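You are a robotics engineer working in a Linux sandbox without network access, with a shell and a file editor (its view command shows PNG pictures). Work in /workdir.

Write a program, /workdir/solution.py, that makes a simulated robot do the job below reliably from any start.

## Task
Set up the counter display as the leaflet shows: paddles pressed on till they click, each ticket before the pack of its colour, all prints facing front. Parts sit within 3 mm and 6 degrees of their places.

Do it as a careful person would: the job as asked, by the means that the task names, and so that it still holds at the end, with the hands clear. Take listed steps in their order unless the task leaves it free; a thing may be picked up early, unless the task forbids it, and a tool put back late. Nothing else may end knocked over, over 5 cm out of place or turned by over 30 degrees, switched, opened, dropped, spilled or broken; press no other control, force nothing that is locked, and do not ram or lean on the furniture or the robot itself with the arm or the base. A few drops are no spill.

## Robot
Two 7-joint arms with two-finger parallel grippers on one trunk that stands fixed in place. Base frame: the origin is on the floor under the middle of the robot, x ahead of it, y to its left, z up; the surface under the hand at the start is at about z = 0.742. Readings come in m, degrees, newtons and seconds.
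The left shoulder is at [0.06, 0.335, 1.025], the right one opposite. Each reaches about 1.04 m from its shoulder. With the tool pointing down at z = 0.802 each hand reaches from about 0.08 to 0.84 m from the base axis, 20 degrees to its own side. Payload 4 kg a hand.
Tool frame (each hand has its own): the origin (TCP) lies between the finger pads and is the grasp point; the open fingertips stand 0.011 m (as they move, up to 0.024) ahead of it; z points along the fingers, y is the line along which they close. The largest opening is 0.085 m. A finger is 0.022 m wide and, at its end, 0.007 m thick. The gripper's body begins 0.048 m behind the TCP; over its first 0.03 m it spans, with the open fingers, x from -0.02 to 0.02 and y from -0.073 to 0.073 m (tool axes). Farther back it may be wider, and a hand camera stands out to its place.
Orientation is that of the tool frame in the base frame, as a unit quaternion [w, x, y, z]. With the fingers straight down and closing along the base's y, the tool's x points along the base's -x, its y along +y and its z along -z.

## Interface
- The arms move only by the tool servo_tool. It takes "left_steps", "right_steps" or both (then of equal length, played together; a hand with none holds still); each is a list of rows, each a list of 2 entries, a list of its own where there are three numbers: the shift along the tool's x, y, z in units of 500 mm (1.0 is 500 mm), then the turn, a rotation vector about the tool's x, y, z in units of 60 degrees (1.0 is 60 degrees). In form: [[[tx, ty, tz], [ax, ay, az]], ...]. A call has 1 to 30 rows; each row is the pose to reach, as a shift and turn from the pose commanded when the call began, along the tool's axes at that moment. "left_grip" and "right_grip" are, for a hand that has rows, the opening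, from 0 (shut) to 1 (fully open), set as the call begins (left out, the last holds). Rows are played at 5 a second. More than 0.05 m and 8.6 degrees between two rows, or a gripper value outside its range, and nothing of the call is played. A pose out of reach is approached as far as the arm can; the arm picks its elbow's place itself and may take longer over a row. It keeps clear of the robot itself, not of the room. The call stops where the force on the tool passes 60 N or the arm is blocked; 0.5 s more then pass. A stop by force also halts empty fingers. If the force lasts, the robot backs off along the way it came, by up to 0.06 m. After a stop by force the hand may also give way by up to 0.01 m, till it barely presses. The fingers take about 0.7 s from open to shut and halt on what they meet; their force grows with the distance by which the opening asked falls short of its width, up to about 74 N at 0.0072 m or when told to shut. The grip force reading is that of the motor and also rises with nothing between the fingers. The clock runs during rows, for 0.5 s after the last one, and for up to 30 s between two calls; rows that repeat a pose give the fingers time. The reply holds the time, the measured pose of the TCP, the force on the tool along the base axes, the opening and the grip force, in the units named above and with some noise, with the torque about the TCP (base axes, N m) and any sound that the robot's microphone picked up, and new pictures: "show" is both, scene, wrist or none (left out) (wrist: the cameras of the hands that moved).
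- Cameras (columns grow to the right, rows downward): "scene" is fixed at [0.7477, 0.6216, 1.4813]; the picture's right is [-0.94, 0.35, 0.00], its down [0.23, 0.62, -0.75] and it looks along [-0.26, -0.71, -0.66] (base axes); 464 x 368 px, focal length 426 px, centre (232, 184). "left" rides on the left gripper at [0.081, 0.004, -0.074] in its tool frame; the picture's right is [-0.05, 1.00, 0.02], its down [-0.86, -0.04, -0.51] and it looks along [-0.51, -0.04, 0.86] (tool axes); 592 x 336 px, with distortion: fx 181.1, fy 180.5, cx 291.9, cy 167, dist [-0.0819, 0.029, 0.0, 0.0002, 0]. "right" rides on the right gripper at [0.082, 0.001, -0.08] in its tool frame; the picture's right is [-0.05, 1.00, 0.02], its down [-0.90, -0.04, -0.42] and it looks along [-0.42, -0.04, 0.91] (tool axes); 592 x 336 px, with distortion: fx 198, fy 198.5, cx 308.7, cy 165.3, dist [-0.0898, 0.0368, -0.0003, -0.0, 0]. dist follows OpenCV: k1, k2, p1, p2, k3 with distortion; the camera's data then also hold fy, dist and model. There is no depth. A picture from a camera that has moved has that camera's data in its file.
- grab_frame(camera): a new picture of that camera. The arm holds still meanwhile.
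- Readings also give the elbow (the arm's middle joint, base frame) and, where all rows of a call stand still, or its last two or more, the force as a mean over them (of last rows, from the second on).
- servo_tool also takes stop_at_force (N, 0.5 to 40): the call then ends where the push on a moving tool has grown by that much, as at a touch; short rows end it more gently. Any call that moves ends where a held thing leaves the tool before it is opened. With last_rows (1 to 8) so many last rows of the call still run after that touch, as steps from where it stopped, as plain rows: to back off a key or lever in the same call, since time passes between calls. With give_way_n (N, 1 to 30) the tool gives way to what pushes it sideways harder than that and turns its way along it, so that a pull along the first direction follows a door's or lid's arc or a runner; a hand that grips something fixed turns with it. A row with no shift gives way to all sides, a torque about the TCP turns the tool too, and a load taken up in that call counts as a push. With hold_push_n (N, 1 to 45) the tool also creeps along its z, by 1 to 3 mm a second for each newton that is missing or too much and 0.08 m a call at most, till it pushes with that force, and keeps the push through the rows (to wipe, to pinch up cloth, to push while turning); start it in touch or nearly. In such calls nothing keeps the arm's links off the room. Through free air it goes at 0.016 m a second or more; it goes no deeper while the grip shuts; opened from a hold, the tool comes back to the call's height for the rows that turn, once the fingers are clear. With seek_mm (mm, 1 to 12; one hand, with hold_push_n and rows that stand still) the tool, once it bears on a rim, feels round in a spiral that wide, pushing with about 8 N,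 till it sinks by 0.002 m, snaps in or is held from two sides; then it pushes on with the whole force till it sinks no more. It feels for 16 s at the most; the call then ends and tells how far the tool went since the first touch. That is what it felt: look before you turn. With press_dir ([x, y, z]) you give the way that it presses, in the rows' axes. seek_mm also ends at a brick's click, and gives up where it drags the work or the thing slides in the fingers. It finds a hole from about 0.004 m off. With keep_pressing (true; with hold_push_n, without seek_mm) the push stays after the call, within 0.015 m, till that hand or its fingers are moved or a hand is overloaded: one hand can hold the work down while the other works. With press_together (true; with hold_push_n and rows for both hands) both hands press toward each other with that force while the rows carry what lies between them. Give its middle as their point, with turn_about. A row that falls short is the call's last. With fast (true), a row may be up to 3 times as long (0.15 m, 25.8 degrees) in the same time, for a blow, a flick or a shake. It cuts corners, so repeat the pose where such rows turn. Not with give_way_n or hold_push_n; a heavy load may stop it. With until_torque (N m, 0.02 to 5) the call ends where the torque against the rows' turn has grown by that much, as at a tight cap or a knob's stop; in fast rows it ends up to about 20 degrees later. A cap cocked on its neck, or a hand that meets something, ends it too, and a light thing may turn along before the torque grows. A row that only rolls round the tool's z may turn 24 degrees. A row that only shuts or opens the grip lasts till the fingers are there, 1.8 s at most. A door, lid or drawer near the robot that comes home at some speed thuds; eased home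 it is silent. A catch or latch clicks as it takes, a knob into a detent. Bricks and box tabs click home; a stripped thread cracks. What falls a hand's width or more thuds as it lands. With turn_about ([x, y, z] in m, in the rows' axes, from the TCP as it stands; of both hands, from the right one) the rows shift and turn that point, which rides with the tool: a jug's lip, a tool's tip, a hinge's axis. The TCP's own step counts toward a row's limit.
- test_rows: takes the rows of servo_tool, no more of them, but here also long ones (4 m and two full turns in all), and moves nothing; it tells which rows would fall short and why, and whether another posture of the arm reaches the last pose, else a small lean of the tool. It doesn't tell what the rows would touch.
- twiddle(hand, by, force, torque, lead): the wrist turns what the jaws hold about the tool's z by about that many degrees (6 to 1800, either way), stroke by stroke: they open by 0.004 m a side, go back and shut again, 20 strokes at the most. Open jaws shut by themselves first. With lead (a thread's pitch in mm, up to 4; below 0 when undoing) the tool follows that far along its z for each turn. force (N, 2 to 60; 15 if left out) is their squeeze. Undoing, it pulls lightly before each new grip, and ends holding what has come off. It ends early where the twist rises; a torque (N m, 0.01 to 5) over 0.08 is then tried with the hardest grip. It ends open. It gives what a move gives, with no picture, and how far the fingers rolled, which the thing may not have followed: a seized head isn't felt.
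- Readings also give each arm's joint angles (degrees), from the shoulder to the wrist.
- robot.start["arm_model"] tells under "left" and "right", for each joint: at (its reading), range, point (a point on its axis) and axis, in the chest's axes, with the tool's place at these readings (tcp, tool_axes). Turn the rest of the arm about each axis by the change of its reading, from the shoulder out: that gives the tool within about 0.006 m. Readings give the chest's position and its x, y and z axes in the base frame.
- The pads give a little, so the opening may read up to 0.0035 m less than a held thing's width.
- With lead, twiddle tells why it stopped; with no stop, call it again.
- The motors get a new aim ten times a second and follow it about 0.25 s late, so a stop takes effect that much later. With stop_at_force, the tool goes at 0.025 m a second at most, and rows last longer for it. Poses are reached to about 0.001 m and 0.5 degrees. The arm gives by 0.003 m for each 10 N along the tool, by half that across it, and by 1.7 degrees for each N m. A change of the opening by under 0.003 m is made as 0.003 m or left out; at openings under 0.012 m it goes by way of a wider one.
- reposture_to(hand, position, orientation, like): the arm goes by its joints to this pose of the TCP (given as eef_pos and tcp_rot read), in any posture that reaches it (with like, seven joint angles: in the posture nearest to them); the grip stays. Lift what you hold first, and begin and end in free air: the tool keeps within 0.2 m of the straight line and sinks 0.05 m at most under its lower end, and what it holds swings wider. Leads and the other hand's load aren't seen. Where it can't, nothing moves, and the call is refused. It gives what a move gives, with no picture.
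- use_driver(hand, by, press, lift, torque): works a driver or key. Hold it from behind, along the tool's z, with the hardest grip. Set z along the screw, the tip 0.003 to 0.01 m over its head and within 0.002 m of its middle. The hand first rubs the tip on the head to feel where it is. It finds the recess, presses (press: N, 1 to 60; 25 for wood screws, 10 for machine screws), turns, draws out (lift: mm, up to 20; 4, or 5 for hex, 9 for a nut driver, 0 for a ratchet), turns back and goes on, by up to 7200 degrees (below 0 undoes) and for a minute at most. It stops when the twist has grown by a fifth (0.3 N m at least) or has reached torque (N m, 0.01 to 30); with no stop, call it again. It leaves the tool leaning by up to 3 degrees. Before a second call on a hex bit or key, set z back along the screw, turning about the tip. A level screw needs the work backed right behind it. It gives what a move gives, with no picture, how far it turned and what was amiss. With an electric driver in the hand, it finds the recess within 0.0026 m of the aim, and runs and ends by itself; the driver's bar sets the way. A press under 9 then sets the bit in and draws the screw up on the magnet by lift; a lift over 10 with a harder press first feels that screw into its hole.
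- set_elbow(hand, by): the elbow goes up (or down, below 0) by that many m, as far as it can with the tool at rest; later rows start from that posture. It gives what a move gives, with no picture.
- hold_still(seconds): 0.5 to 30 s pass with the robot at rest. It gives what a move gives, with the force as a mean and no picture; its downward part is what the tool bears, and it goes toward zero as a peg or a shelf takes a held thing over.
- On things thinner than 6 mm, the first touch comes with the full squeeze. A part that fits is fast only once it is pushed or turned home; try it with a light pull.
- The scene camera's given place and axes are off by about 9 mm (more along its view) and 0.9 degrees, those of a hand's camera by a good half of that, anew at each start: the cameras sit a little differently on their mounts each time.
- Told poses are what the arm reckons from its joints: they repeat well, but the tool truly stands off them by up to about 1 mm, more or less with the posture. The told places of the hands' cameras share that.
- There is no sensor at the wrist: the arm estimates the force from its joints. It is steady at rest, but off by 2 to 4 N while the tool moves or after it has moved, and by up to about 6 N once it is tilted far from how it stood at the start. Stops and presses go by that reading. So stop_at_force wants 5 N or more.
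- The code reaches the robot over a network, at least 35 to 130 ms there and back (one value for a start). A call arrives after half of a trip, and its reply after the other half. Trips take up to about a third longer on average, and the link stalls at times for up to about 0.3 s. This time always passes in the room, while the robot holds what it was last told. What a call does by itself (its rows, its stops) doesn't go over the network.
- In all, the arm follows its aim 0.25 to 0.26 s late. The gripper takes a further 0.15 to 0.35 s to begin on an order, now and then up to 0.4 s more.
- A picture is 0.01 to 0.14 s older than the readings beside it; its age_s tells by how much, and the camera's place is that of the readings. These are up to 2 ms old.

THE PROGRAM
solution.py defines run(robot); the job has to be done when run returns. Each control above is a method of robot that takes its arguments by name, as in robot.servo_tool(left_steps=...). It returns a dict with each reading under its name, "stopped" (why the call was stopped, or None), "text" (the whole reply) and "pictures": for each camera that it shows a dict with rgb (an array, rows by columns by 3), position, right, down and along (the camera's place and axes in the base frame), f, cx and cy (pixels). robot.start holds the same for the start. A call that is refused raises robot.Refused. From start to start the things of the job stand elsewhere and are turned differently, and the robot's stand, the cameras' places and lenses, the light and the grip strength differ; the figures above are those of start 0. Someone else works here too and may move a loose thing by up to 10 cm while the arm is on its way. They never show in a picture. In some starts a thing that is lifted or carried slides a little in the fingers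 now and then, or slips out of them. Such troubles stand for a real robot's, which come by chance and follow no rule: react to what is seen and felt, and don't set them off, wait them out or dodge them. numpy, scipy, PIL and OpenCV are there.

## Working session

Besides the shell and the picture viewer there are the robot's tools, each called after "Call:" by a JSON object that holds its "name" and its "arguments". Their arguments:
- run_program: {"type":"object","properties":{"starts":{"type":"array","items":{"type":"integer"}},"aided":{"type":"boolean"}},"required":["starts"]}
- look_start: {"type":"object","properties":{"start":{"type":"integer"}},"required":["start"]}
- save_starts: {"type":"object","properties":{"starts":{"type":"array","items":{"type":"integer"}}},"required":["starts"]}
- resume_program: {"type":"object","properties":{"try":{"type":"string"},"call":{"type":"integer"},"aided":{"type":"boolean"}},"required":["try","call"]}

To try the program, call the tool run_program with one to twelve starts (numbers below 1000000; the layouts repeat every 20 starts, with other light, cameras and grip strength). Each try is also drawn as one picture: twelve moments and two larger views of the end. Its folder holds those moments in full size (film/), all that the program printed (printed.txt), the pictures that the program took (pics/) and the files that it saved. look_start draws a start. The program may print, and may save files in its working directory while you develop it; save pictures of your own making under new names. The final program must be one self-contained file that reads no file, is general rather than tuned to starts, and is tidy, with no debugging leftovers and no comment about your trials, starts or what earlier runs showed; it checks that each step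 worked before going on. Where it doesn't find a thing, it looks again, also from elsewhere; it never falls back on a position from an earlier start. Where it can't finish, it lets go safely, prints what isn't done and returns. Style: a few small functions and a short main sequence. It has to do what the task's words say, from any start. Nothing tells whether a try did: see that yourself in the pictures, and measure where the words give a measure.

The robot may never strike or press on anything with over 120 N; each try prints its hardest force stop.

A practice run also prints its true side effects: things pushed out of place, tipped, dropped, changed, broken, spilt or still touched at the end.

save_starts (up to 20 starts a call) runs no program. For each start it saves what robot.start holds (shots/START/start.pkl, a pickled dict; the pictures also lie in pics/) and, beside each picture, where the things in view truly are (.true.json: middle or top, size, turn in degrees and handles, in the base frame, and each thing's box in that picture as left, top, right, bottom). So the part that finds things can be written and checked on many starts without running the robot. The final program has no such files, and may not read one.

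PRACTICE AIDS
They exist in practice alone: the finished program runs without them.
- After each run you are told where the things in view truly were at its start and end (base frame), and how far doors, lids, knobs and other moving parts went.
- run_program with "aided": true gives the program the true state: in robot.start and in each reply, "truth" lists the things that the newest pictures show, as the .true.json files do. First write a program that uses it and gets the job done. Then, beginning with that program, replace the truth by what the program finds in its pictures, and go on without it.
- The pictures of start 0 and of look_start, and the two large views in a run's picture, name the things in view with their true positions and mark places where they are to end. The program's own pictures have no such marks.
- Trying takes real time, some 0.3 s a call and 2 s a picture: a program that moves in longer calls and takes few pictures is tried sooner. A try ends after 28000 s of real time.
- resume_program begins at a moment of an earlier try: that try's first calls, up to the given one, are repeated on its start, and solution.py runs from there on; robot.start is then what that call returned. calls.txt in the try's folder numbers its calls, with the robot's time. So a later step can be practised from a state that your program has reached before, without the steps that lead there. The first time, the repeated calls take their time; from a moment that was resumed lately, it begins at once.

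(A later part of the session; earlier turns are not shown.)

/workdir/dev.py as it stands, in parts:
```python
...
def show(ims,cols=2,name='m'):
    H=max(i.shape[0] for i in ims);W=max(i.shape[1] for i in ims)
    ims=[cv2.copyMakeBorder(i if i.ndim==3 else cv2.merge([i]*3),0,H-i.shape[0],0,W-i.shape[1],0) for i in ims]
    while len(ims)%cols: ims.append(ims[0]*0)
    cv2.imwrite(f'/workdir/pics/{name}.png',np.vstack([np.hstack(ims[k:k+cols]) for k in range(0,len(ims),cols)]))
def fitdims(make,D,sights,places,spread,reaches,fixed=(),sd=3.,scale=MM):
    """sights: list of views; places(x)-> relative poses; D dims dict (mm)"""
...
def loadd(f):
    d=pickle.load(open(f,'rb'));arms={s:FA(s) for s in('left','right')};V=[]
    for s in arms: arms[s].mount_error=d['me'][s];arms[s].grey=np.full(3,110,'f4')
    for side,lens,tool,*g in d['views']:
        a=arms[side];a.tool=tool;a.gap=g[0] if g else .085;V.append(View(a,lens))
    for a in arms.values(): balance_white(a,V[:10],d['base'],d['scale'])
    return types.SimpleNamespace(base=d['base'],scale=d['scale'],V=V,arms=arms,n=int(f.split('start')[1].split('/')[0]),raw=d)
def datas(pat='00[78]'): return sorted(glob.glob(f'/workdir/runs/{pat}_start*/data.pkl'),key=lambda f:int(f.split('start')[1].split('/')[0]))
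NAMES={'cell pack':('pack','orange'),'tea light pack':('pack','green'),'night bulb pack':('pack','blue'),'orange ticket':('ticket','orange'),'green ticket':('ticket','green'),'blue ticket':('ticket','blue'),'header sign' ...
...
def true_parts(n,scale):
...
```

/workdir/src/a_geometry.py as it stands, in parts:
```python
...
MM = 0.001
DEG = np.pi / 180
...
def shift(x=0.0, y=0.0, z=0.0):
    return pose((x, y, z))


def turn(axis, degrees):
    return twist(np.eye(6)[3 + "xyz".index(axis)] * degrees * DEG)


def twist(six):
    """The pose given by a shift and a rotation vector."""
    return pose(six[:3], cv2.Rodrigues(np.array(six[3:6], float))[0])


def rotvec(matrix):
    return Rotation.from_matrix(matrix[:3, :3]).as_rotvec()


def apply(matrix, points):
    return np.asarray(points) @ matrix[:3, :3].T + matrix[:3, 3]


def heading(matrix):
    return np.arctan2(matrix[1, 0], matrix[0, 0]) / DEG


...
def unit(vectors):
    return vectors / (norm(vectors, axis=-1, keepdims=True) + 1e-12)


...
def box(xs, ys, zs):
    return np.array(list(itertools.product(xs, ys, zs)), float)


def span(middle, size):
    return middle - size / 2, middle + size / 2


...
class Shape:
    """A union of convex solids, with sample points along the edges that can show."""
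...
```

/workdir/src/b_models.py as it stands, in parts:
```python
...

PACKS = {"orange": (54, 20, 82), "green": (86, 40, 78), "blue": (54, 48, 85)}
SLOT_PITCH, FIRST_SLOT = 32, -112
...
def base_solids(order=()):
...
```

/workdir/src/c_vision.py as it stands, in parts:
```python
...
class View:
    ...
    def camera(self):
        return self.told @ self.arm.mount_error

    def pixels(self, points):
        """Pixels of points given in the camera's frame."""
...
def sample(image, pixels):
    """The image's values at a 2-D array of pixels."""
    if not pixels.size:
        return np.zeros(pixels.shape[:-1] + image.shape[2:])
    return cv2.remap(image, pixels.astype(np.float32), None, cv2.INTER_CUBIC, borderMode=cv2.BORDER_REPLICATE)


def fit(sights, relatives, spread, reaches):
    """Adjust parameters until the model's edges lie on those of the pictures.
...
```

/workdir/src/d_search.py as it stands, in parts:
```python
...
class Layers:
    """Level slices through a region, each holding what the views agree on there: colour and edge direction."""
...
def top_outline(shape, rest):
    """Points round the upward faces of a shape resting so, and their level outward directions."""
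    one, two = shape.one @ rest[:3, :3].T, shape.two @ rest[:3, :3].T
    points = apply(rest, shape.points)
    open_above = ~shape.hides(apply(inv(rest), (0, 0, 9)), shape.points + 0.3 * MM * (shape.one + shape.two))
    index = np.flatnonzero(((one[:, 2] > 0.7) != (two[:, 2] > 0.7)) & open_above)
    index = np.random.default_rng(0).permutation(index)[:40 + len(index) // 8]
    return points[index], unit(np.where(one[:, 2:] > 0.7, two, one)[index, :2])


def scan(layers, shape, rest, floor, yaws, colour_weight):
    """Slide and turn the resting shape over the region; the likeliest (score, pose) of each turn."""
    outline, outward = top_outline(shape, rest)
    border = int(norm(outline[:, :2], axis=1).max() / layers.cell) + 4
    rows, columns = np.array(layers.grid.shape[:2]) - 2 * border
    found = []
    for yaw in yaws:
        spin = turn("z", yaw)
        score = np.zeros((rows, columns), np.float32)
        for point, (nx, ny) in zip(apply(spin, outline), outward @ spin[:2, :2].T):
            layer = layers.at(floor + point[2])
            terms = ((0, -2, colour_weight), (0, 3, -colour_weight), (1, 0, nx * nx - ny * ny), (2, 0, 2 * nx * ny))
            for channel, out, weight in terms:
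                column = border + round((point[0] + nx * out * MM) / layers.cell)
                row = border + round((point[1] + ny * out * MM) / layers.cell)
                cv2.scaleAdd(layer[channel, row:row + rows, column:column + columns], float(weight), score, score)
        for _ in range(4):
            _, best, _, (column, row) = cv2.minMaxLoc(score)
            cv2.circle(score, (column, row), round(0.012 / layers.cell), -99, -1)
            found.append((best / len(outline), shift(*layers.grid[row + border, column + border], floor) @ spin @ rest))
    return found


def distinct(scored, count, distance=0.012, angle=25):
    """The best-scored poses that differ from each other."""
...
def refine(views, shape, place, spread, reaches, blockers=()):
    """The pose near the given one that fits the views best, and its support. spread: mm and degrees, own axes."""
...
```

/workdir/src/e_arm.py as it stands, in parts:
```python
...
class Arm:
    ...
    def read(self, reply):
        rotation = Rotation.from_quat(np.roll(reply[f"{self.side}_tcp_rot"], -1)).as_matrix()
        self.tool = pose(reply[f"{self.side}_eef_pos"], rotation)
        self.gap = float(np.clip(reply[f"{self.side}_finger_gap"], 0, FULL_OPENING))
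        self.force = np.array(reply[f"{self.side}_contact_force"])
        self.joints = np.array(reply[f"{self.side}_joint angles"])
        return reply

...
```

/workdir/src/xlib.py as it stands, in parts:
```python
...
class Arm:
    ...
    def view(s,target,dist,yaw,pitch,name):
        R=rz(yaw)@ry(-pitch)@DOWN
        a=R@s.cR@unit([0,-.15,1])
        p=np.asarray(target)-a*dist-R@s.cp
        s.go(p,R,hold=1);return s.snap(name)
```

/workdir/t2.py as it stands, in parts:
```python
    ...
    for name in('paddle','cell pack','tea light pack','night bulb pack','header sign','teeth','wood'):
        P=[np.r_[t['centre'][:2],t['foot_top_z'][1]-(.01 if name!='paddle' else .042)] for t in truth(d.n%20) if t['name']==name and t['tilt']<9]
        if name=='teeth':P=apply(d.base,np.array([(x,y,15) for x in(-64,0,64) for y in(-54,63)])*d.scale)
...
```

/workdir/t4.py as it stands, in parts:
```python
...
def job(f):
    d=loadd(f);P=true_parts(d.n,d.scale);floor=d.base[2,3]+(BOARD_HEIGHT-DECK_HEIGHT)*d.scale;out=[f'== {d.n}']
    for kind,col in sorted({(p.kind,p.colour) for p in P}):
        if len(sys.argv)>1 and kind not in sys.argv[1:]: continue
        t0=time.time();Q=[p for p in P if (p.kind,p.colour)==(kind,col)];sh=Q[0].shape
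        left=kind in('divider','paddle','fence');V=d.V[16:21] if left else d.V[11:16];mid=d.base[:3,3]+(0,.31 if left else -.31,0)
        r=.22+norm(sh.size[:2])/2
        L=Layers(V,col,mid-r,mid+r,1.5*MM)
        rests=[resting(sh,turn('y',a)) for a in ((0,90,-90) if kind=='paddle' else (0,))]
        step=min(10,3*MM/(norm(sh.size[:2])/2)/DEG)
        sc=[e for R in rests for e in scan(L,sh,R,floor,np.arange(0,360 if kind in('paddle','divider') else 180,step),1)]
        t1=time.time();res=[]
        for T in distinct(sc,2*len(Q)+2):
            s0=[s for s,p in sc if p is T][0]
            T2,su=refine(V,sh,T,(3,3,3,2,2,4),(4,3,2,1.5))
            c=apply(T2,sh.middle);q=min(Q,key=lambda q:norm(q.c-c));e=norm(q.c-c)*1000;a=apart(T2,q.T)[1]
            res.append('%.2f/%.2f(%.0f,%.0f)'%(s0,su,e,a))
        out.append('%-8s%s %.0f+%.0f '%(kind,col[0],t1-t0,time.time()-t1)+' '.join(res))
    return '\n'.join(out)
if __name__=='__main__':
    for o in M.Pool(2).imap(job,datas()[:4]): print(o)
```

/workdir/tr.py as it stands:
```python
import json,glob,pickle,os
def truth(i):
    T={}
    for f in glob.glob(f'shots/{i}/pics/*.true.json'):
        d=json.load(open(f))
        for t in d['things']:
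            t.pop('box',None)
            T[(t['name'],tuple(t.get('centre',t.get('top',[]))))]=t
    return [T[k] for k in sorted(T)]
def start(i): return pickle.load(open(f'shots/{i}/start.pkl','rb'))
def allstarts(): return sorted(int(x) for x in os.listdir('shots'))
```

View /workdir/pics/m.png

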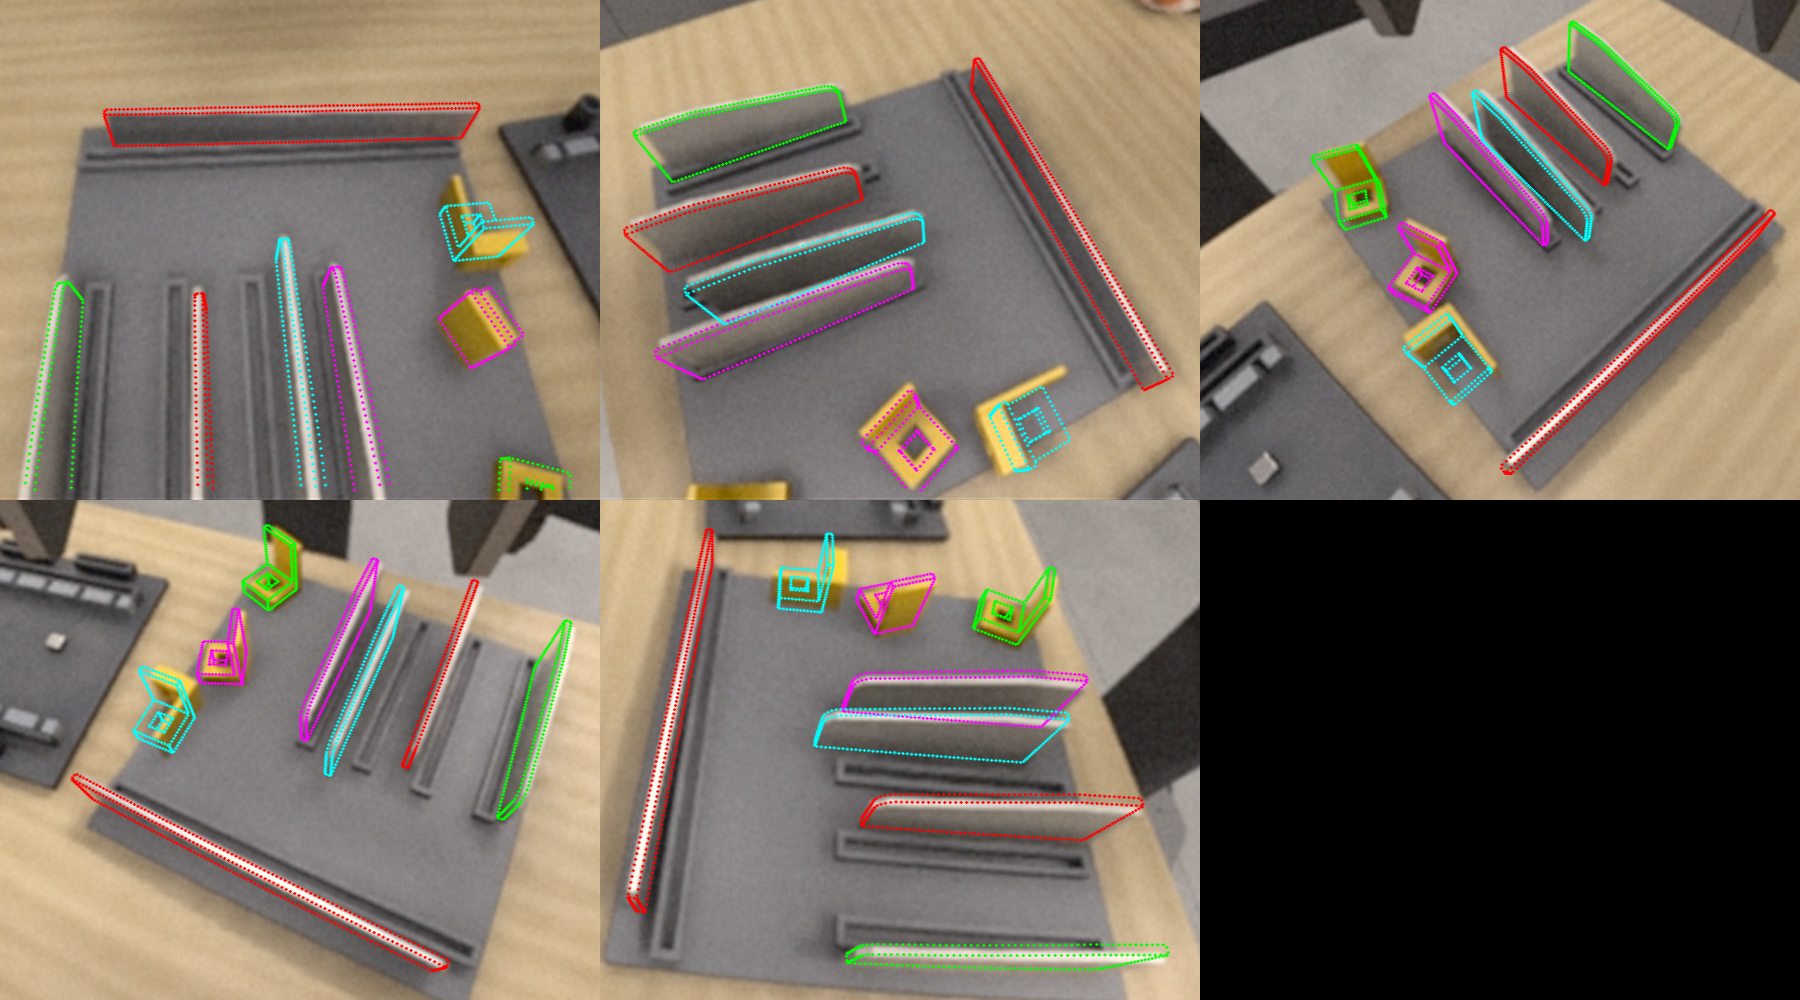

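```bash
cd /workdir; cat runs/008_start4/log.txt | cut -c1-170; cat > t3.py <<'E'
from dev import *
for f in datas()[2:3]+datas()[:1]:
    d=loadd(f);P=[p for p in true_parts(d.n,d.scale) if p.t['tilt']<1];print(d.n,d.scale)
    B=Shape(base_solids(('orange','green','blue')),d.scale)
    items=[(p.shape,p.T) for p in P]+[(B,d.base)]
    for i,v in enumerate(d.V):
        if i==10: continue
        x,su=fit([(v,s,[it for it in items if it[1] is not T]) for s,T in items],lambda x:[inv(v.camera@twist(x))@T for s,T in items],[.001]*3+[.01]*3,(5,4,3,2,2,1.5))
        R=v.camera[:3,:3]
        print(i,v.arm.side,'%.2f'%su,'cam',x[:3]*1000,x[3:]/DEG,'world',R@x[:3]*1000,R@x[3:]/DEG,v.lens.get('age_s'))
E
python t3.py
```

```text
right [ 330. -520. 1042.] [-99.5  25.9 -90.1 101.8  26.3  79.3 -85.7] [ 3.1 -1.4  7.7 -1.9 -1.  -2.1  4.9] [-0.9  0.1  0. ]
left [557.4  75.3 909.6] [ -0.4  36.5 -48.4 105.2  67.4  40.1 106.1] [ -7.    4.6 -11.1  -0.3   8.7   5.8  -5.5] [ 0.1  0.4 -0.8]
left [646.7  91.2 866.6] [ 13.8  61.  -12.7  41.3   1.6  85.8 127.1] [-0.9 -0.4 -1.6  1.8  1.3 -1.  -0.2] [-0.6  0.4 -0.3]
left [579.   74.6 876.8] [25.7 44.8 -0.6 71.3  0.4 64.  51.7] [-0.7 -0.5 -0.6  1.3  0.4 -0.7  0.1] [ 0.   0.4 -0.5]
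left [565.2  33.2 876.8] [ 30.3  45.8   0.   69.    0.   65.3 -17. ] [-0.3 -0.5  0.   1.  -0.  -0.4  0.6] [ 0.2 -0.1 -0.3]
left [616.3  22.  890.1] [ 20.9  52.4 -10.2  54.3   0.3  73.1 -94.3] [ -4.4  -0.2 -10.2   1.5   8.6  -1.3  -4.2] [-0.3  0.4 -0.5]
left [ 330.  520. 1042.] [-99.1  26.1 -90.  101.6  26.4  79.5 -86.1] [ 2.1 -1.3  6.7 -1.5 -1.1 -1.9  4.7] [-0.1 -0.4 -0.1]
right [546.9  37.3 914.7] [ 22.3  36.4 -31.3  94.6  52.7  37.9 116.8] [ -9.2   2.9 -14.   -0.4  12.3   5.2  -8.4] [-0.7 -0.1 -0.4]
right [648.   16.  877.7] [ 21.4  59.8 -13.   41.7   0.4  76.7 127.9] [ -4.6   0.8 -13.   -0.4  11.5  -0.2  -4.2] [ 0.4 -0.1 -0.8]
right [613.9   6.8 882.5] [31.  54.7 -1.  49.4  1.1 75.8 52.7] [-0.7 -0.2 -1.   0.6  1.1 -0.5 -0.4] [-0.   0.4 -0.8]
right [575.6  19.2 882.5] [ 34.   50.6   0.   57.8   0.1  71.6 -14.5] [-0.6 -0.2  0.   0.3  0.1 -0.1  0.2] [0.5 0.3 0.2]
right [586.6  48.1 895.6] [ 28.3  54.1  -9.7  49.6   0.   76.1 -94. ] [-4.   0.1 -9.7  0.7  8.2 -0.8 -3.4] [-0.8 -0.1 -0.5]
calibrated 0.7428029158979407 [  3.5   9.3  -8.3   0.1  -0.  -10.    2.4  -0.    6.8  -9.5   1.1  11.8  -1.4   0.6  15.   -8.4  -4.1  16.1   5.7]
right [ 783.    22.3 1042.2] [ 32.6  48.3  -1.1  46.   24.9  52.8 137.2] [-1.1 -0.4 -1.1  0.8  0.4 -0.5  0.5] [-0.1 -0.8  0.6]
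right [ 568.7 -251.8  988.8] [-26.   31.6 -56.8  92.4  37.7  59.2 139.9] [ 0.8  1.4  1.5 -1.4  0.5 -0.4  1.1] [ 0.2  0.9 -0.3]
right [ 614.2 -219.7  988.8] [19.2 37.  -0.4 66.4 15.9 77.1 87. ] [-0.8  0.  -0.4 -0.1  0.5  0.1  0.5] [-0.2 -0.5 -0. ]
right [ 620.4 -256.2  993.6] [11.6 40.1 -0.3 58.5  8.2 84.8 26.6] [-0.7  0.1 -0.3 -0.2  0.3  0.   0.6] [ 0.1  0.3 -0. ]
right [ 606.6 -310.   990. ] [ -2.6  37.4   0.5  64.4  -8.9  81.8 -24.6] [-0.4  0.2  0.5 -0.1 -0.3 -0.   1. ] [-0.1  0.1 -0.6]
right [ 590.3 -310.4  988.8] [-16.5  32.6 -16.6  76.1  -6.7  70.2 -95.5] [-0.6  0.5  0.3 -0.5 -0.4 -0.2  0.9] [ 0.   0.3 -0.2]
left [569.6 376.2 982.7] [  32.7   27.8   58.1   96.8  -34.4   56.9 -144.6] [ 0.6 -2.7  0.1  2.3  2.  -1.  -0.4] [-1.3 -0.3  0.5]
left [576.1 318.  982.7] [-10.1  32.8 -33.4  81.3  33.9  73.1  80.5] [-0.1  0.2  1.   0.1 -0.3 -1.   1. ] [0.3 0.1 0.4]
left [613.8 303.6 983.4] [ 7.4 42.4 -0.3 56.6  9.  88.9 31.2] [-0.6 -0.6 -0.3  1.2  0.3 -0.6  0.3] [-0.   0.4 -0.1]
left [626.6 351.8 988.2] [-11.2  41.8 -11.9  57.2   1.   85.2 -27.4] [ 0.3 -0.   1.8  0.2 -1.   0.   1.2] [-0.3 -0.7  0.1]
left [630.7 400.1 982.7] [-14.2  39.6   1.8  62.5 -16.3  79.6 -81.1] [ 0.3 -0.5  1.8  0.6 -1.1 -0.   1.4] [ 0.6 -0.1  0.5]
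4 0.0009655152237068781
0 left 0.69 cam [ 3.05 -0.14 -0.23] [ 0.01 -0.74 -0.56] world [ 0.52  3.02 -0.12] [-0.88  0.22 -0.21] 0.028
1 left 0.72 cam [-0.5   0.42  0.03] [0.13 0.06 0.04] world [ 0.62 -0.19  0.07] [-0.01  0.15 -0.04] 0.025
2 left 0.72 cam [-0.14 -0.54 -0.1 ] [-0.05  0.04  0.04] world [ 0.25 -0.5  -0.1 ] [ 0.04  0.06 -0.02] 0.019
3 left 0.71 cam [ 0.98 -0.43 -0.17] [-0.18 -0.12  0.02] world [ 0.23 -1.06 -0.06] [ 0.14  0.15 -0.05] 0.046
4 left 0.73 cam [ 0.92 -0.93  0.28] [-0.3  -0.17 -0.12] world [ 1.07  0.26 -0.75] [-0.19  0.31  0.03] 0.044
5 right 0.73 cam [1.33 0.22 0.44] [ 0.04 -0.16 -0.1 ] world [ 0.13  1.41 -0.08] [-0.19 -0.   -0.05] 0.022
6 right 0.70 cam [-0.37  0.41  0.13] [0.09 0.17 0.11] world [ 0.19 -0.53 -0.08] [ 0.21 -0.02 -0.06] 0.048
7 right 0.80 cam [ 0.09 -0.49  0.03] [-0.03 -0.04  0.03] world [ 0.17  0.42 -0.21] [-0.03  0.04 -0.05] 0.029
8 right 0.72 cam [-0.73 -0.14 -0.11] [0.02 0.08 0.08] world [-0.01  0.75  0.06] [-0.1  -0.04 -0.05] 0.049
9 right 0.74 cam [-0.24 -0.42  0.04] [-0.16 -0.02 -0.  ] world [ 0.37 -0.22 -0.24] [ 0.16  0.05 -0.01] 0.037
11 right 0.70 cam [ 0.24  2.65 -2.63] [ 0.56  0.27 -0.69] world [0.6  0.14 3.69] [-0.14  0.57  0.73] 0.034
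12 right 0.80 cam [ 0.11  0.1  -2.77] [ 0.05  0.18 -0.91] world [-0.3   1.54  2.29] [-0.06  0.39  0.84] 0.017
13 right 0.62 cam [ 0.27  0.79 -3.15] [ 0.11  0.05 -0.79] world [0.6  0.43 3.17] [0.29 0.14 0.73] 0.021
14 right 0.67 cam [-1.75  0.05 -1.52] [-0.26  0.51 -0.81] world [1.48 0.9  1.54] [0.04 0.16 0.98] 0.03
15 right 0.71 cam [-1.95  1.36 -1.86] [-0.03  0.73 -0.65] world [ 1.89 -0.56  2.29] [0.09 0.18 0.95] 0.024
16 left 0.58 cam [-1.26  0.27 -3.05] [-0.09  0.17 -0.66] world [-1.64 -1.09  2.66] [-0.26 -0.05  0.63] 0.04
17 left 0.78 cam [-0.53 -0.79 -3.49] [-0.    0.31 -0.78] world [-0.62 -2.68  2.34] [-0.12 -0.19  0.81] 0.045
18 left 0.65 cam [ 1.35  0.79 -3.14] [ 0.11  0.26 -0.81] world [-0.29 -1.98  2.88] [ 0.04 -0.3   0.8 ] 0.025
19 left 0.69 cam [ 0.54  1.57 -2.31] [-0.    0.31 -0.89] world [-0.02 -0.56  2.79] [0.12 0.09 0.93] 0.048
20 left 0.71 cam [-0.05  0.57 -2.28] [-0.15  0.31 -1.  ] world [-0.08  0.92  2.17] [-0.15  0.34  0.99] 0.044
1 0.0009278787031807745
0 left 0.78 cam [-0.48 -0.25 -0.65] [-0.03  0.11 -0.24] world [-0.81 -0.12  0.21] [-0.11  0.02  0.24] 0.041
1 left 0.76 cam [-0.27  0.52  0.04] [0.13 0.02 0.01] world [ 0.53 -0.09  0.21] [-0.01  0.13 -0.04] 0.037
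2 left 0.77 cam [-0.12 -0.49  0.1 ] [-0.08  0.08  0.05] world [ 0.1  -0.44 -0.25] [ 0.09  0.09 -0.02] 0.042
3 left 0.78 cam [-0.16  0.38  0.04] [ 0.1   0.09 -0.08] world [-0.25  0.33  0.07] [-0.1  -0.06  0.11] 0.038
4 left 0.85 cam [-0.23 -0.71 -0.09] [-0.19  0.03 -0.07] world [ 0.28  0.61 -0.33] [-0.15  0.13  0.04] 0.029
5 right 0.82 cam [-0.76  0.72 -0.12] [ 0.04  0.05 -0.14] world [ 0.26 -0.74  0.69] [-0.09  0.05  0.12] 0.019
6 right 0.81 cam [-0.68  0.43 -0.31] [0.07 0.2  0.  ] world [-0.24 -0.68  0.47] [ 0.18 -0.08  0.05] 0.049
7 right 0.83 cam [ 0.05 -0.44 -0.02] [-0.02 -0.01 -0.06] world [ 0.21  0.34 -0.2 ] [0.   0.04 0.05] 0.023
8 right 0.76 cam [ 0.16 -0.35 -0.09] [-0.09 -0.   -0.19] world [ 0.35 -0.16 -0.1 ] [0.1  0.08 0.16] 0.018
9 right 0.76 cam [-0.23 -0.34  0.07] [-0.05  0.05 -0.12] world [ 0.28 -0.18 -0.25] [ 0.05 -0.02  0.12] 0.044
11 right 0.89 cam [-0.04  0.66 -0.02] [ 0.08  0.25 -0.29] world [ 0.45 -0.05  0.47] [-0.02  0.1   0.38] 0.033
12 right 0.83 cam [-0.96 -0.38 -0.01] [-0.19  0.19 -0.34] world [-1.01 -0.03 -0.22] [-0.2   0.05  0.38] 0.035
13 right 0.89 cam [ 0.01  1.3  -0.32] [ 0.02  0.09 -0.19] world [-0.62 -0.44  1.1 ] [0.05 0.03 0.2 ] 0.039
14 right 0.84 cam [-0.67  0.17 -0.06] [-0.13  0.29 -0.29] world [0.26 0.61 0.21] [-0.01  0.12  0.41] 0.038
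15 right 0.82 cam [ 0.06  0.55 -0.43] [-0.03  0.22 -0.35] world [-0.07  0.1   0.69] [-0.   -0.09  0.41] 0.04
16 left 0.84 cam [ 0.32 -0.58  0.64] [-0.16 -0.   -0.32] world [-0.07  0.34 -0.85] [-0.2  -0.17  0.25] 0.045
17 left 0.82 cam [ 0.19  1.67 -0.85] [ 0.25  0.19 -0.48] world [0.13 0.8  1.7 ] [-0.27 -0.06  0.5 ] 0.04
18 left 0.86 cam [ 0.15  1.32 -0.23] [ 0.18  0.08 -0.48] world [-0.92  0.55  0.82] [-0.   -0.25  0.46] 0.051
19 left 0.84 cam [-0.83 -0.1   0.43] [-0.08  0.31 -0.37] world [-0.53  0.6  -0.49] [-0.1   0.08  0.47] 0.036
20 left 0.86 cam [-1.3  -0.14  0.51] [-0.14  0.33 -0.39] world [-1.23 -0.43 -0.53] [-0.15 -0.05  0.5 ] 0.05
```

```bash
cd /workdir && cat > t5.py <<'E'
from dev import *
import multiprocessing as M
cv2.setNumThreads(1)
def errs(d,P):
    E=[]
    for p in P:
        if p.t['tilt']>1 or p.kind in('sign','fence'): continue
        left=p.kind in('divider','paddle','fence');V=d.V[16:21] if left else d.V[11:16]
        T,su=refine(V,p.shape,p.T,(3,3,3,.5,.5,4),(4,3,3,2,2,1.5),[(q.shape,q.T) for q in P if q is not p])
        E.append(np.r_[left,(apply(T,p.shape.middle)-p.c)*1000,rotvec(inv(p.T)@T)[2]/DEG,su])
    E=np.array(E);return 'L%s R%s'%(np.median(E[E[:,0]==1,1:],0),np.median(E[E[:,0]==0,1:],0))
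def job(f):
    d=loadd(f);P=true_parts(d.n,d.scale);out=[f'{d.n:2d} '+errs(d,P)]
    views=d.V[:10]+d.V[11:];arms=list(d.arms.values());shape=Shape(base_solids(),d.scale);n=len(views)
    m0=[np.r_[a.mount_error[:3,3],rotvec(a.mount_error)] for a in arms]
    spread = np.r_[[0.03] * 3, 1e-4, 1e-4, 0.05, [0.004, 0.004, 0.01, 0.02, 0.02, 0.02] * 2, 0.04,[.0008]*3*n]
    def relatives(x):
        mounts = [twist(m0[0]+x[6:12]), twist(m0[1]+x[12:18])]
        sized = d.base @ twist(x) @ np.diag([1 + x[18]] * 3 + [1])
        return np.array([inv(shift(*s)@view.told @ mounts[arms.index(view.arm)]) @ sized for view,s in zip(views,x[19:].reshape(-1,3))])
    x,su=fit([(v,shape,()) for v in views],relatives,spread,(4,3,3,2,2,1.5))
    for k,a in enumerate(arms): a.mount_error=twist(m0[k]+x[6+6*k:12+6*k])
    out.append('   '+errs(d,P)+' su %.2f yaw %.2f sc %.4f slack %.2f'%(su,x[5]/DEG,x[18],x[19:].std()*1000))
    return '\n'.join(out)
if __name__=='__main__':
    for o in M.Pool(2).imap(job,datas()): print(o)
E
export OMP_NUM_THREADS=1 OPENBLAS_NUM_THREADS=1; time python t5.py
```

```text
 1 L[ 0.08  0.96 -1.24 -0.18  0.86] R[-0.07  0.44 -1.37 -0.27  0.83]
   L[ 0.31  0.27 -1.03  0.21  0.86] R[ 0.3  -0.24 -0.89  0.22  0.88] su 0.84 yaw 0.42 sc -0.0012 slack 0.36
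 2 L[ 0.29 -0.73 -0.08 -0.1   0.88] R[ 1.9   0.79 -0.99 -0.2   0.87]
   L[ 0.12 -0.35 -0.08 -0.04  0.87] R[ 1.48  0.03  0.05 -0.08  0.87] su 0.81 yaw 0.15 sc 0.0105 slack 0.53
 4 L[ 1.4   3.39 -0.59 -1.28  0.76] R[ 0.66  0.12 -0.65 -0.71  0.78]
   L[ 0.19  1.89 -0.99 -0.41  0.81] R[ 0.53 -0.16 -0.19 -0.24  0.88] su 0.76 yaw 0.74 sc 0.0104 slack 0.96
 5 L[-0.23  0.82 -0.88  0.06  0.74] R[ 0.61 -0.9  -0.89  0.64  0.8 ]
   L[-0.49  0.45 -0.22 -0.25  0.72] R[-0.29 -0.15 -0.09  0.12  0.82] su 0.78 yaw -0.36 sc 0.0114 slack 0.28
 6 L[ 0.54 -0.51 -0.45  0.17  0.86] R[ 0.27 -0.14 -0.4   0.38  0.83]
   L[ 0.1  -0.21 -0.26  0.06  0.87] R[ 0.19 -0.3   0.24  0.26  0.84] su 0.81 yaw -0.11 sc 0.0067 slack 0.27
 9 L[-0.3   0.24  0.41  0.36  0.86] R[0.9  0.23 0.64 0.39 0.85]
   L[-0.44  0.36  1.    0.21  0.85] R[-0.08  0.59  0.64  0.18  0.83] su 0.82 yaw -0.13 sc 0.0105 slack 0.41
10 L[-0.01  1.73 -0.3  -0.28  0.78] R[ 0.53  0.87  0.66 -0.5   0.82]
   L[-0.09  1.12 -0.37  0.12  0.86] R[-0.02  0.54 -0.12 -0.24  0.82] su 0.79 yaw 0.42 sc 0.0143 slack 0.45
11 L[ 0.74  0.4  -0.15 -0.1   0.87] R[0.75 0.07 0.77 0.04 0.87]
   L[-0.01  0.39  0.4  -0.3   0.88] R[ 0.11  0.17  1.16 -0.22  0.87] su 0.81 yaw -0.18 sc 0.0117 slack 0.28
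13 L[1.88 0.32 0.15 0.35 0.89] R[1.21 0.54 0.3  0.7  0.75]
   L[ 0.64  0.49  0.36 -0.16  0.86] R[1.54 0.59 1.37 0.47 0.76] su 0.80 yaw -0.49 sc 0.0134 slack 0.48
16 L[ 1.39  0.62  0.22 -0.16  0.81] R[-0.51 -0.67  0.23 -0.15  0.85]
   L[ 0.36  0.39  0.57 -0.16  0.83] R[-0.03 -0.49  0.62 -0.04  0.85] su 0.78 yaw 0.14 sc 0.0181 slack 0.35
17 L[ 1.11  0.65 -1.    0.39  0.84] R[ 1.29  0.41 -0.65 -0.02  0.86]
   L[ 0.24  0.55 -0.68  0.4   0.87] R[ 1.    0.5  -0.27  0.11  0.9 ] su 0.84 yaw 0.23 sc 0.0117 slack 0.34
18 L[-0.36 -0.19  0.01 -0.08  0.84] R[ 0.86  0.85 -0.79 -0.35  0.85]
   L[-0.54 -0.44  0.54  0.14  0.83] R[ 0.04  0.07  0.31 -0.13  0.82] su 0.79 yaw 0.31 sc 0.0112 slack 0.32
real	0m15.245s
user	0m29.327s
sys	0m0.414s
```

```bash
cd /workdir && cat >> dev.py <<'E'
def true_scale(n):
    lo,hi=0,9
    for t in truth(n):
        nom={'front fence':(240,4,36),'header sign':(220,7,162),'divider':(4,128,56),'cell pack':PACKS['orange'],'tea light pack':PACKS['green'],'night bulb pack':PACKS['blue'],'divider board':(260,260)}.get(t['name'],())
        for a,b in zip(t['size'],nom): lo=max(lo,(a-.0005)/b);hi=min(hi,(a+.0005)/b)
    return (lo+hi)/2
E
sed -i "s/sc %.4f slack %.2f'%(su,x\[5\]\/DEG,x\[18\],/sc %.4f %.4f slack %.2f'%(su,x[5]\/DEG,d.scale\/true_scale(d.n),d.scale*(1+x[18])\/true_scale(d.n),/" t5.py; export OMP_NUM_THREADS=1 OPENBLAS_NUM_THREADS=1; python t5.py | grep -o "su.*"
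```

```text
su 0.84 yaw 0.42 sc 0.9965 0.9953 slack 0.36
su 0.81 yaw 0.15 sc 0.9350 0.9448 slack 0.53
su 0.76 yaw 0.74 sc 0.9418 0.9516 slack 0.96
su 0.78 yaw -0.36 sc 0.9288 0.9394 slack 0.28
su 0.81 yaw -0.11 sc 0.9293 0.9355 slack 0.27
su 0.82 yaw -0.13 sc 0.9822 0.9925 slack 0.41
su 0.79 yaw 0.42 sc 0.9833 0.9974 slack 0.45
su 0.81 yaw -0.18 sc 0.9834 0.9949 slack 0.28
su 0.80 yaw -0.49 sc 0.9238 0.9362 slack 0.48
su 0.78 yaw 0.14 sc 0.9380 0.9550 slack 0.35
su 0.84 yaw 0.23 sc 0.9316 0.9426 slack 0.34
su 0.79 yaw 0.31 sc 0.9389 0.9494 slack 0.32
```

```bash
cd /workdir && python - <<'E'
from dev import *
for n in (1,2,4,9,16):
    print(n,{t['name'][:8]:[round(s*1000) for s in t['size']] for t in truth(n)})
E
```

```text
1 {'blue tic': [43, 3, 41], 'cell pac': [51, 19, 76], 'divider': [4, 119, 52], 'divider ': [241, 241, 17], 'front fe': [222, 4, 33], 'green ti': [43, 3, 41], 'header s': [204, 7, 150], 'night bu': [50, 44, 79], 'orange t': [43, 3, 41], 'paddle': [28, 30, 46], 'tea ligh': [80, 37, 72]}
2 {'blue tic': [44, 3, 43], 'cell pac': [53, 19, 79], 'divider': [4, 124, 54], 'divider ': [251, 251, 17], 'front fe': [232, 4, 35], 'green ti': [44, 3, 43], 'header s': [213, 8, 157], 'night bu': [52, 46, 82], 'orange t': [44, 3, 43], 'paddle': [29, 31, 48], 'tea ligh': [83, 39, 75]}
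4 {'blue tic': [45, 3, 43], 'cell pac': [54, 20, 80], 'divider': [4, 125, 55], 'divider ': [254, 254, 18], 'front fe': [235, 4, 35], 'green ti': [45, 3, 43], 'header s': [215, 8, 159], 'night bu': [53, 47, 83], 'orange t': [45, 3, 43], 'paddle': [29, 31, 49], 'tea ligh': [84, 39, 76]}
9 {'blue tic': [42, 3, 41], 'cell pac': [51, 18, 76], 'divider': [4, 118, 52], 'divider ': [240, 240, 17], 'front fe': [222, 4, 33], 'green ti': [42, 3, 41], 'header s': [203, 7, 150], 'night bu': [50, 44, 78], 'orange t': [42, 3, 41], 'paddle': [28, 30, 46], 'tea ligh': [79, 37, 72]}
16 {'blue tic': [45, 3, 43], 'cell pac': [54, 20, 80], 'divider': [4, 126, 55], 'front fe': [235, 4, 35], 'goods bo': [275, 255, 35], 'green ti': [45, 3, 43], 'header s': [216, 8, 159], 'night bu': [53, 47, 83], 'orange t': [45, 3, 43], 'paddle': [29, 31, 49], 'tea ligh': [84, 39, 76]}
```

```bash
cd /workdir && sed -i "s/'header sign':(220,7,162)/'header sign':(220,8,162)/" dev.py && python - <<'E'
from dev import *
import collections
R=collections.defaultdict(lambda:[0,999])
for n in range(20):
    lo,hi=0,9
    for t in truth(n):
        nom={'front fence':(240,4,36),'header sign':(220,8,162),'divider':(4,128,56),'divider board':(260,260)}.get(t['name'],())
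        for a,b in zip(t['size'],nom): lo=max(lo,(a-.0005)/b);hi=min(hi,(a+.0005)/b)
    print(n,round(lo*1000,4),round(hi*1000,4),end=' | ')
    for t in truth(n):
        for k,a in enumerate(t['size']): r=R[t['name'],k];r[0]=max(r[0],(a-.0005)/hi);r[1]=min(r[1],(a+.0005)/lo)
for k,v in R.items(): print(k,np.array(v),end=' ')
E
```

```text
0 0.9537 0.9554 | 1 0.9258 0.9271 | 2 0.966 0.9673 | 3 0.9414 0.9432 | 4 0.9784 0.9788 | 5 0.9492 0.9519 | 6 0.9414 0.9414 | 7 0.9229 0.925 | 8 0.9961 0.9969 | 9 0.9229 0.925 | 10 0.9313 0.9336 | 11 0.9258 0.9271 | 12 0.9537 0.9554 | 13 0.9442 0.9475 | 14 0.9648 0.9659 | 15 0.9635 0.9646 | 16 0.9805 0.9812 | 17 0.9537 0.9554 | 18 0.9732 0.975 | 19 0.9271 0.929 | ('blue ticket', 0) [45.95 46.05] ('blue ticket', 1) [2.7  3.51] ('blue ticket', 2) [43.94 44.05] ('cell pack', 0) [54.95 55.05] ('cell pack', 1) [19.96 20.04] ('cell pack', 2) [81.79 82.1 ] ('divider', 0) [3.78 4.52] ('divider', 1) [127.9  128.01] ('divider', 2) [55.9 56.1] ('divider board', 0) [259.7  260.12] ('divider board', 1) [259.7  260.12] ('divider board', 2) [17.95 18.12] ('front fence', 0) [239.67 240.19] ('front fence', 1) [3.78 4.52] ('front fence', 2) [35.88 36.13] ('green ticket', 0) [45.95 46.05] ('green ticket', 1) [2.7  3.51] ('green ticket', 2) [43.94 44.05] ('header sign', 0) [219.68 220.24] ('header sign', 1) [7.97 8.05] ('header sign', 2) [161.99 162.13] ('night bulb pack', 0) [53.91 54.23] ('night bulb pack', 1) [47.9  48.07] ('night bulb pack', 2) [84.86 85.06] ('orange ticket', 0) [45.95 46.05] ('orange ticket', 1) [2.7  3.51] ('orange ticket', 2) [43.94 44.05] ('paddle', 0) [29.94 30.09] ('paddle', 1) [31.93 32.13] ('paddle', 2) [49.9  50.16] ('tea light pack', 0) [85.95 86.14] ('tea light pack', 1) [39.91 40.27] ('tea light pack', 2) [77.98 78.02] ('goods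 board', 0) [279.75 280.3 ] ('goods board', 1) [259.42 260.4 ] ('goods board', 2) [35.88 36.13] ('display base', 0) [269.28 270.35] ('display base', 1) [199.17 200.24] ('display base', 2) [39.83 40.9 ] 
```

```bash
cd /workdir && sed -i 's/"orange": (54, 20, 82)/"orange": (55, 20, 82)/' src/b_models.py && sed -i "s/,'cell pack':PACKS\['orange'\],'tea light pack':PACKS\['green'\],'night bulb pack':PACKS\['blue'\]//" dev.py && cat > recal.py <<'E'
from dev import *
import multiprocessing as M,os
cv2.setNumThreads(1)
def job(f):
    d=loadd(f)
    views=d.V[:10]+d.V[11:];arms=list(d.arms.values());shape=Shape(base_solids(),d.scale);n=len(views)
    m0=[np.r_[a.mount_error[:3,3],rotvec(a.mount_error)] for a in arms]
    spread = np.r_[[0.03] * 3, 1e-4, 1e-4, 0.05, [0.004, 0.004, 0.01, 0.02, 0.02, 0.02] * 2, 0.04,[.0008]*3*n]
    def relatives(x):
        mounts = [twist(m0[0]+x[6:12]), twist(m0[1]+x[12:18])]
        sized = d.base @ twist(x) @ np.diag([1 + x[18]] * 3 + [1])
        return np.array([inv(shift(*s)@view.told @ mounts[arms.index(view.arm)]) @ sized for view,s in zip(views,x[19:].reshape(-1,3))])
    x,su=fit([(v,shape,()) for v in views],relatives,spread,(4,3,3,2,2,1.5))
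    r=d.raw;r['base']=d.base@twist(x);r['scale']=d.scale*(1+x[18]);r['me']={a.side:twist(m0[k]+x[6+6*k:12+6*k]) for k,a in enumerate(arms)}
    os.makedirs(f'runs/000_start{d.n}',exist_ok=True);pickle.dump(r,open(f'runs/000_start{d.n}/data.pkl','wb'))
    tb=[t for t in truth(d.n) if t['name']=='display base']
    return d.n,round(r['scale']/true_scale(d.n),4),r['base'][:3,3]*1000,round(heading(r['base']),1),[(t['centre'],t['yaw'],t['foot_top_z']) for t in tb]
if __name__=='__main__':
    for o in M.Pool(2).imap(job,datas('00[78]')): print(*o)
E
export OMP_NUM_THREADS=1 OPENBLAS_NUM_THREADS=1; python recal.py; mkdir -p cal; mv runs/000_start* cal/; sed -i "s#def datas(pat='00\[78\]'): return sorted(glob.glob(f'/workdir/runs/#def datas(pat='../cal/000'): return sorted(glob.glob(f'/workdir/runs/#" dev.py
cat > t3.py <<'E'
from dev import *
ims=[]
for f in datas():
    d=loadd(f);ims.append(cv2.resize(np.ascontiguousarray(np.asarray(d.V[10].lens['rgb'])[::-1,::-1,::-1]),None,fx=.7,fy=.7,interpolation=cv2.INTER_AREA))
show(ims,4)
d=loadd(datas()[0]);v=d.V[10]
def ray(v,px):
    L=v.lens;K=np.array([[L['f'],0,L['cx']],[0,L['fy'],L['cy']],[0,0,1]]);p=cv2.undistortPoints(np.array([[[591-px[0],335-px[1]]]],float),K,np.array(L['dist']))[0,0];return v.camera[:3,:3]@np.r_[p,1]
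c=v.camera[:3,3];z=d.base[2,3]-11.5*d.scale+.003
a,b=[c+r*(z-c[2])/r[2] for r in(ray(v,(174,278)),ray(v,(416,251)))];print(a,b,norm(a-b))
u=unit(b-a);r=ray(v,(171,93));t=c+r*((a-c)@u)/(r@u);print(t,norm(t-a),np.arccos(unit(t-a)[2])/DEG)
E
python t3.py
```

```text
1 1.0003 [ 586.46 -164.38  752.22] -76.3 []
2 0.9963 [621.63 -60.2  745.2 ] -108.5 []
4 0.9968 [614.63  42.   742.94] -77.0 []
5 0.9998 [517.26 -70.97 741.94] -151.7 []
6 1.0001 [577.31  54.64 743.48] -79.3 [([0.577, 0.055, 0.752], -79.0, [0.733, 0.77])]
9 0.9983 [489.21 -66.47 755.51] -98.2 []
10 0.9991 [ 680.16 -120.88  741.99] -77.7 []
11 0.9999 [ 570.   -129.62  749.37] -145.3 []
13 0.9989 [607.87 -10.1  756.65] -76.5 []
16 0.9991 [509.18 -13.73 757.25] -73.6 []
17 1.0007 [570.41  12.05 760.02] -80.9 []
18 0.9973 [508.37 -96.75 746.65] -98.3 []
[ 0.81 -0.01  0.74] [ 0.85 -0.44  0.74] 0.42658056553895285
[0.96 0.   1.01] 0.298638352172592 28.918387065560008
```

View /workdir/pics/m.png

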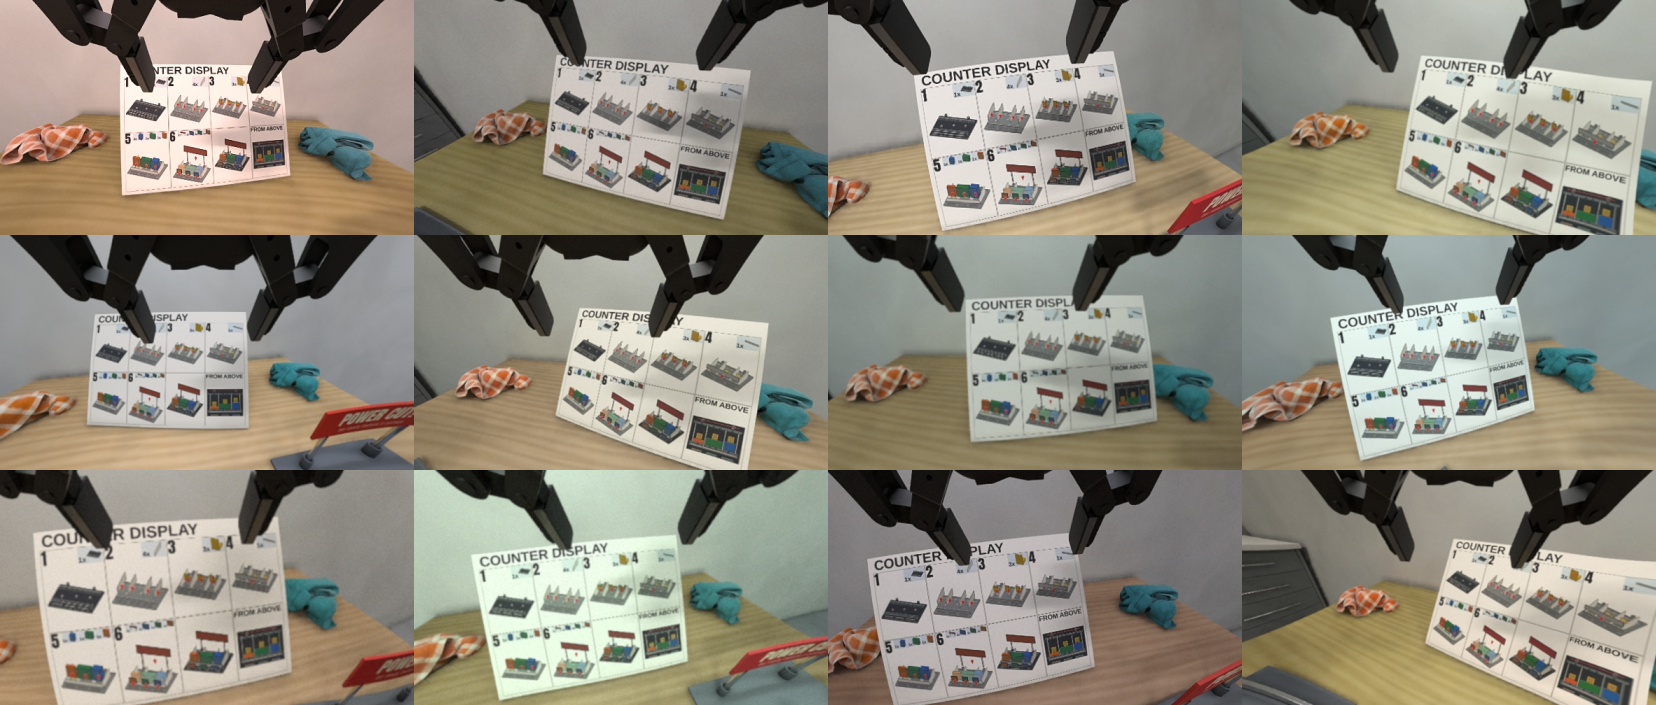

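```bash
cd /workdir && python - <<'E'
s=open('src/d_search.py').read()
s=s.replace("(one[:, 2] > 0.7) != (two[:, 2] > 0.7)","(one[:, 2] > 0.35) != (two[:, 2] > 0.35)").replace("one[:, 2:] > 0.7","one[:, 2:] > 0.35")
s=s.replace("(0, -2, colour_weight), (0, 3, -colour_weight)","(0, -1.3, colour_weight), (0, 2, -colour_weight)")
s=s.replace("round((point[0] + nx * out * MM) / layers.cell)","round(point[0] / layers.cell + nx * out)").replace("round((point[1] + ny * out * MM) / layers.cell)","round(point[1] / layers.cell + ny * out)")
open('src/d_search.py','w').write(s)
E
cat > t3.py <<'E'
from dev import *
import multiprocessing as M
cv2.setNumThreads(1)
def mk(D): return [apply(shift(z=D.z)@turn('x',-D.lean),box(span(0,D.w),(0,1),(0,D.h)))]
def job(f):
    t0=time.time()
    d=loadd(f);D=dict(w=420,h=297,lean=30,z=3);sh=Shape(mk(types.SimpleNamespace(**D)),MM,6*MM);mid=d.base[:3,3]+(.28,0,0);V=[d.V[k] for k in(10,11,16,0,5)]
    L=Layers(V,'white',mid-.55,mid+.55,4*MM)
    sc=scan(L,sh,np.eye(4),d.base[2,3]-11.5*d.scale,range(-130,-49,2),1)
    res=[(refine(V,sh,T,(10,10,2,1,.2,3),(6,5,4,3,2)),[s for s,p in sc if p is T][0]) for T in distinct(sc,3)]
    T=max(res,key=lambda r:r[0][1])[0][0];t1=time.time()
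    x,D,sh=fitdims(mk,D,d.V[10:],lambda x:[inv(v.camera)@T@twist(x) for v in d.V[10:]],[.01,.01,1e-5,1e-5,1e-5,.05],(6,5,4,3,2,2))
    T=T@twist(x)
    g=np.stack(np.meshgrid(np.arange(-215,215.),[0],np.arange(300,-3,-1.),indexing='ij'),-1)[:,0].transpose(1,0,2)*MM
    v=d.V[10];im=sample(v.rgb,v.pixels(apply(inv(v.camera)@T@shift(z=D['z']*MM)@turn('x',-D['lean']),g))).clip(0,255).astype('u1')[...,::-1]
    return (d.n,'%.1f'%(t1-t0),['%.2f/%.2f'%(s,r[1]) for r,s in res],(T-d.base)[:2,3]*1000,round(heading(T))),im
if __name__=='__main__':
    ims=[]
    for o,im in M.Pool(2).imap(job,datas()): print(*o);ims.append(im)
    show(ims,4)
E
export OMP_NUM_THREADS=1 OPENBLAS_NUM_THREADS=1; python -u t3.py | grep -v median
```

```text
{'w': 419.11, 'h': 300.81, 'lean': 30.08, 'z': 3.07}
{'w': 420.19, 'h': 294.16, 'lean': 30.21, 'z': 2.67}
1 1.2 ['0.45/0.88', '0.32/0.59', '0.32/0.79'] [243.13 -57.27] -84
2 1.2 ['0.57/0.86', '0.39/0.68', '0.36/0.69'] [239.19 -29.43] -100
{'w': 419.74, 'h': 300.59, 'lean': 30.43, 'z': 3.86}
{'w': 420.11, 'h': 294.49, 'lean': 30.19, 'z': 3.08}
4 1.1 ['0.47/0.78', '0.34/0.74', '0.31/0.57'] [270.45 -68.24] -82
5 1.1 ['0.44/0.85', '0.33/0.74', '0.31/0.65'] [ 185.31 -107.05] -106
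{'w': 420.46, 'h': 300.21, 'lean': 30.6, 'z': 3.2}
6 1.1 ['0.42/0.85', '0.30/0.68', '0.28/0.85'] [260.19  80.48] -93
{'w': 420.16, 'h': 300.29, 'lean': 30.07, 'z': 3.59}
9 1.2 ['0.44/0.81', '0.31/0.81', '0.30/0.69'] [220.03 -68.63] -114
{'w': 421.11, 'h': 301.14, 'lean': 30.04, 'z': 2.09}
10 1.1 ['0.41/0.88', '0.30/0.88', '0.26/0.73'] [ 245.41 -134.91] -85
{'w': 420.55, 'h': 300.35, 'lean': 30.1, 'z': 2.83}
11 1.1 ['0.46/0.86', '0.36/0.70', '0.32/0.58'] [215.3  -34.59] -79
{'w': 420.43, 'h': 301.77, 'lean': 30.3, 'z': 3.05}
13 1.1 ['0.45/0.69', '0.34/0.83', '0.34/0.64'] [222.05   0.63] -81
{'w': 420.47, 'h': 300.75, 'lean': 30.01, 'z': 2.32}
16 1.1 ['0.55/0.88', '0.44/0.88', '0.38/0.61'] [218.27  34.7 ] -81
{'w': 420.28, 'h': 301.28, 'lean': 30.27, 'z': 3.62}
17 1.2 ['0.45/0.76', '0.31/0.82', '0.30/0.76'] [204.06  59.14] -83
{'w': 420.13, 'h': 299.85, 'lean': 29.65, 'z': 3.17}
18 1.2 ['0.46/0.80', '0.33/0.67', '0.31/0.65'] [ 230.44 -141.89] -113
```

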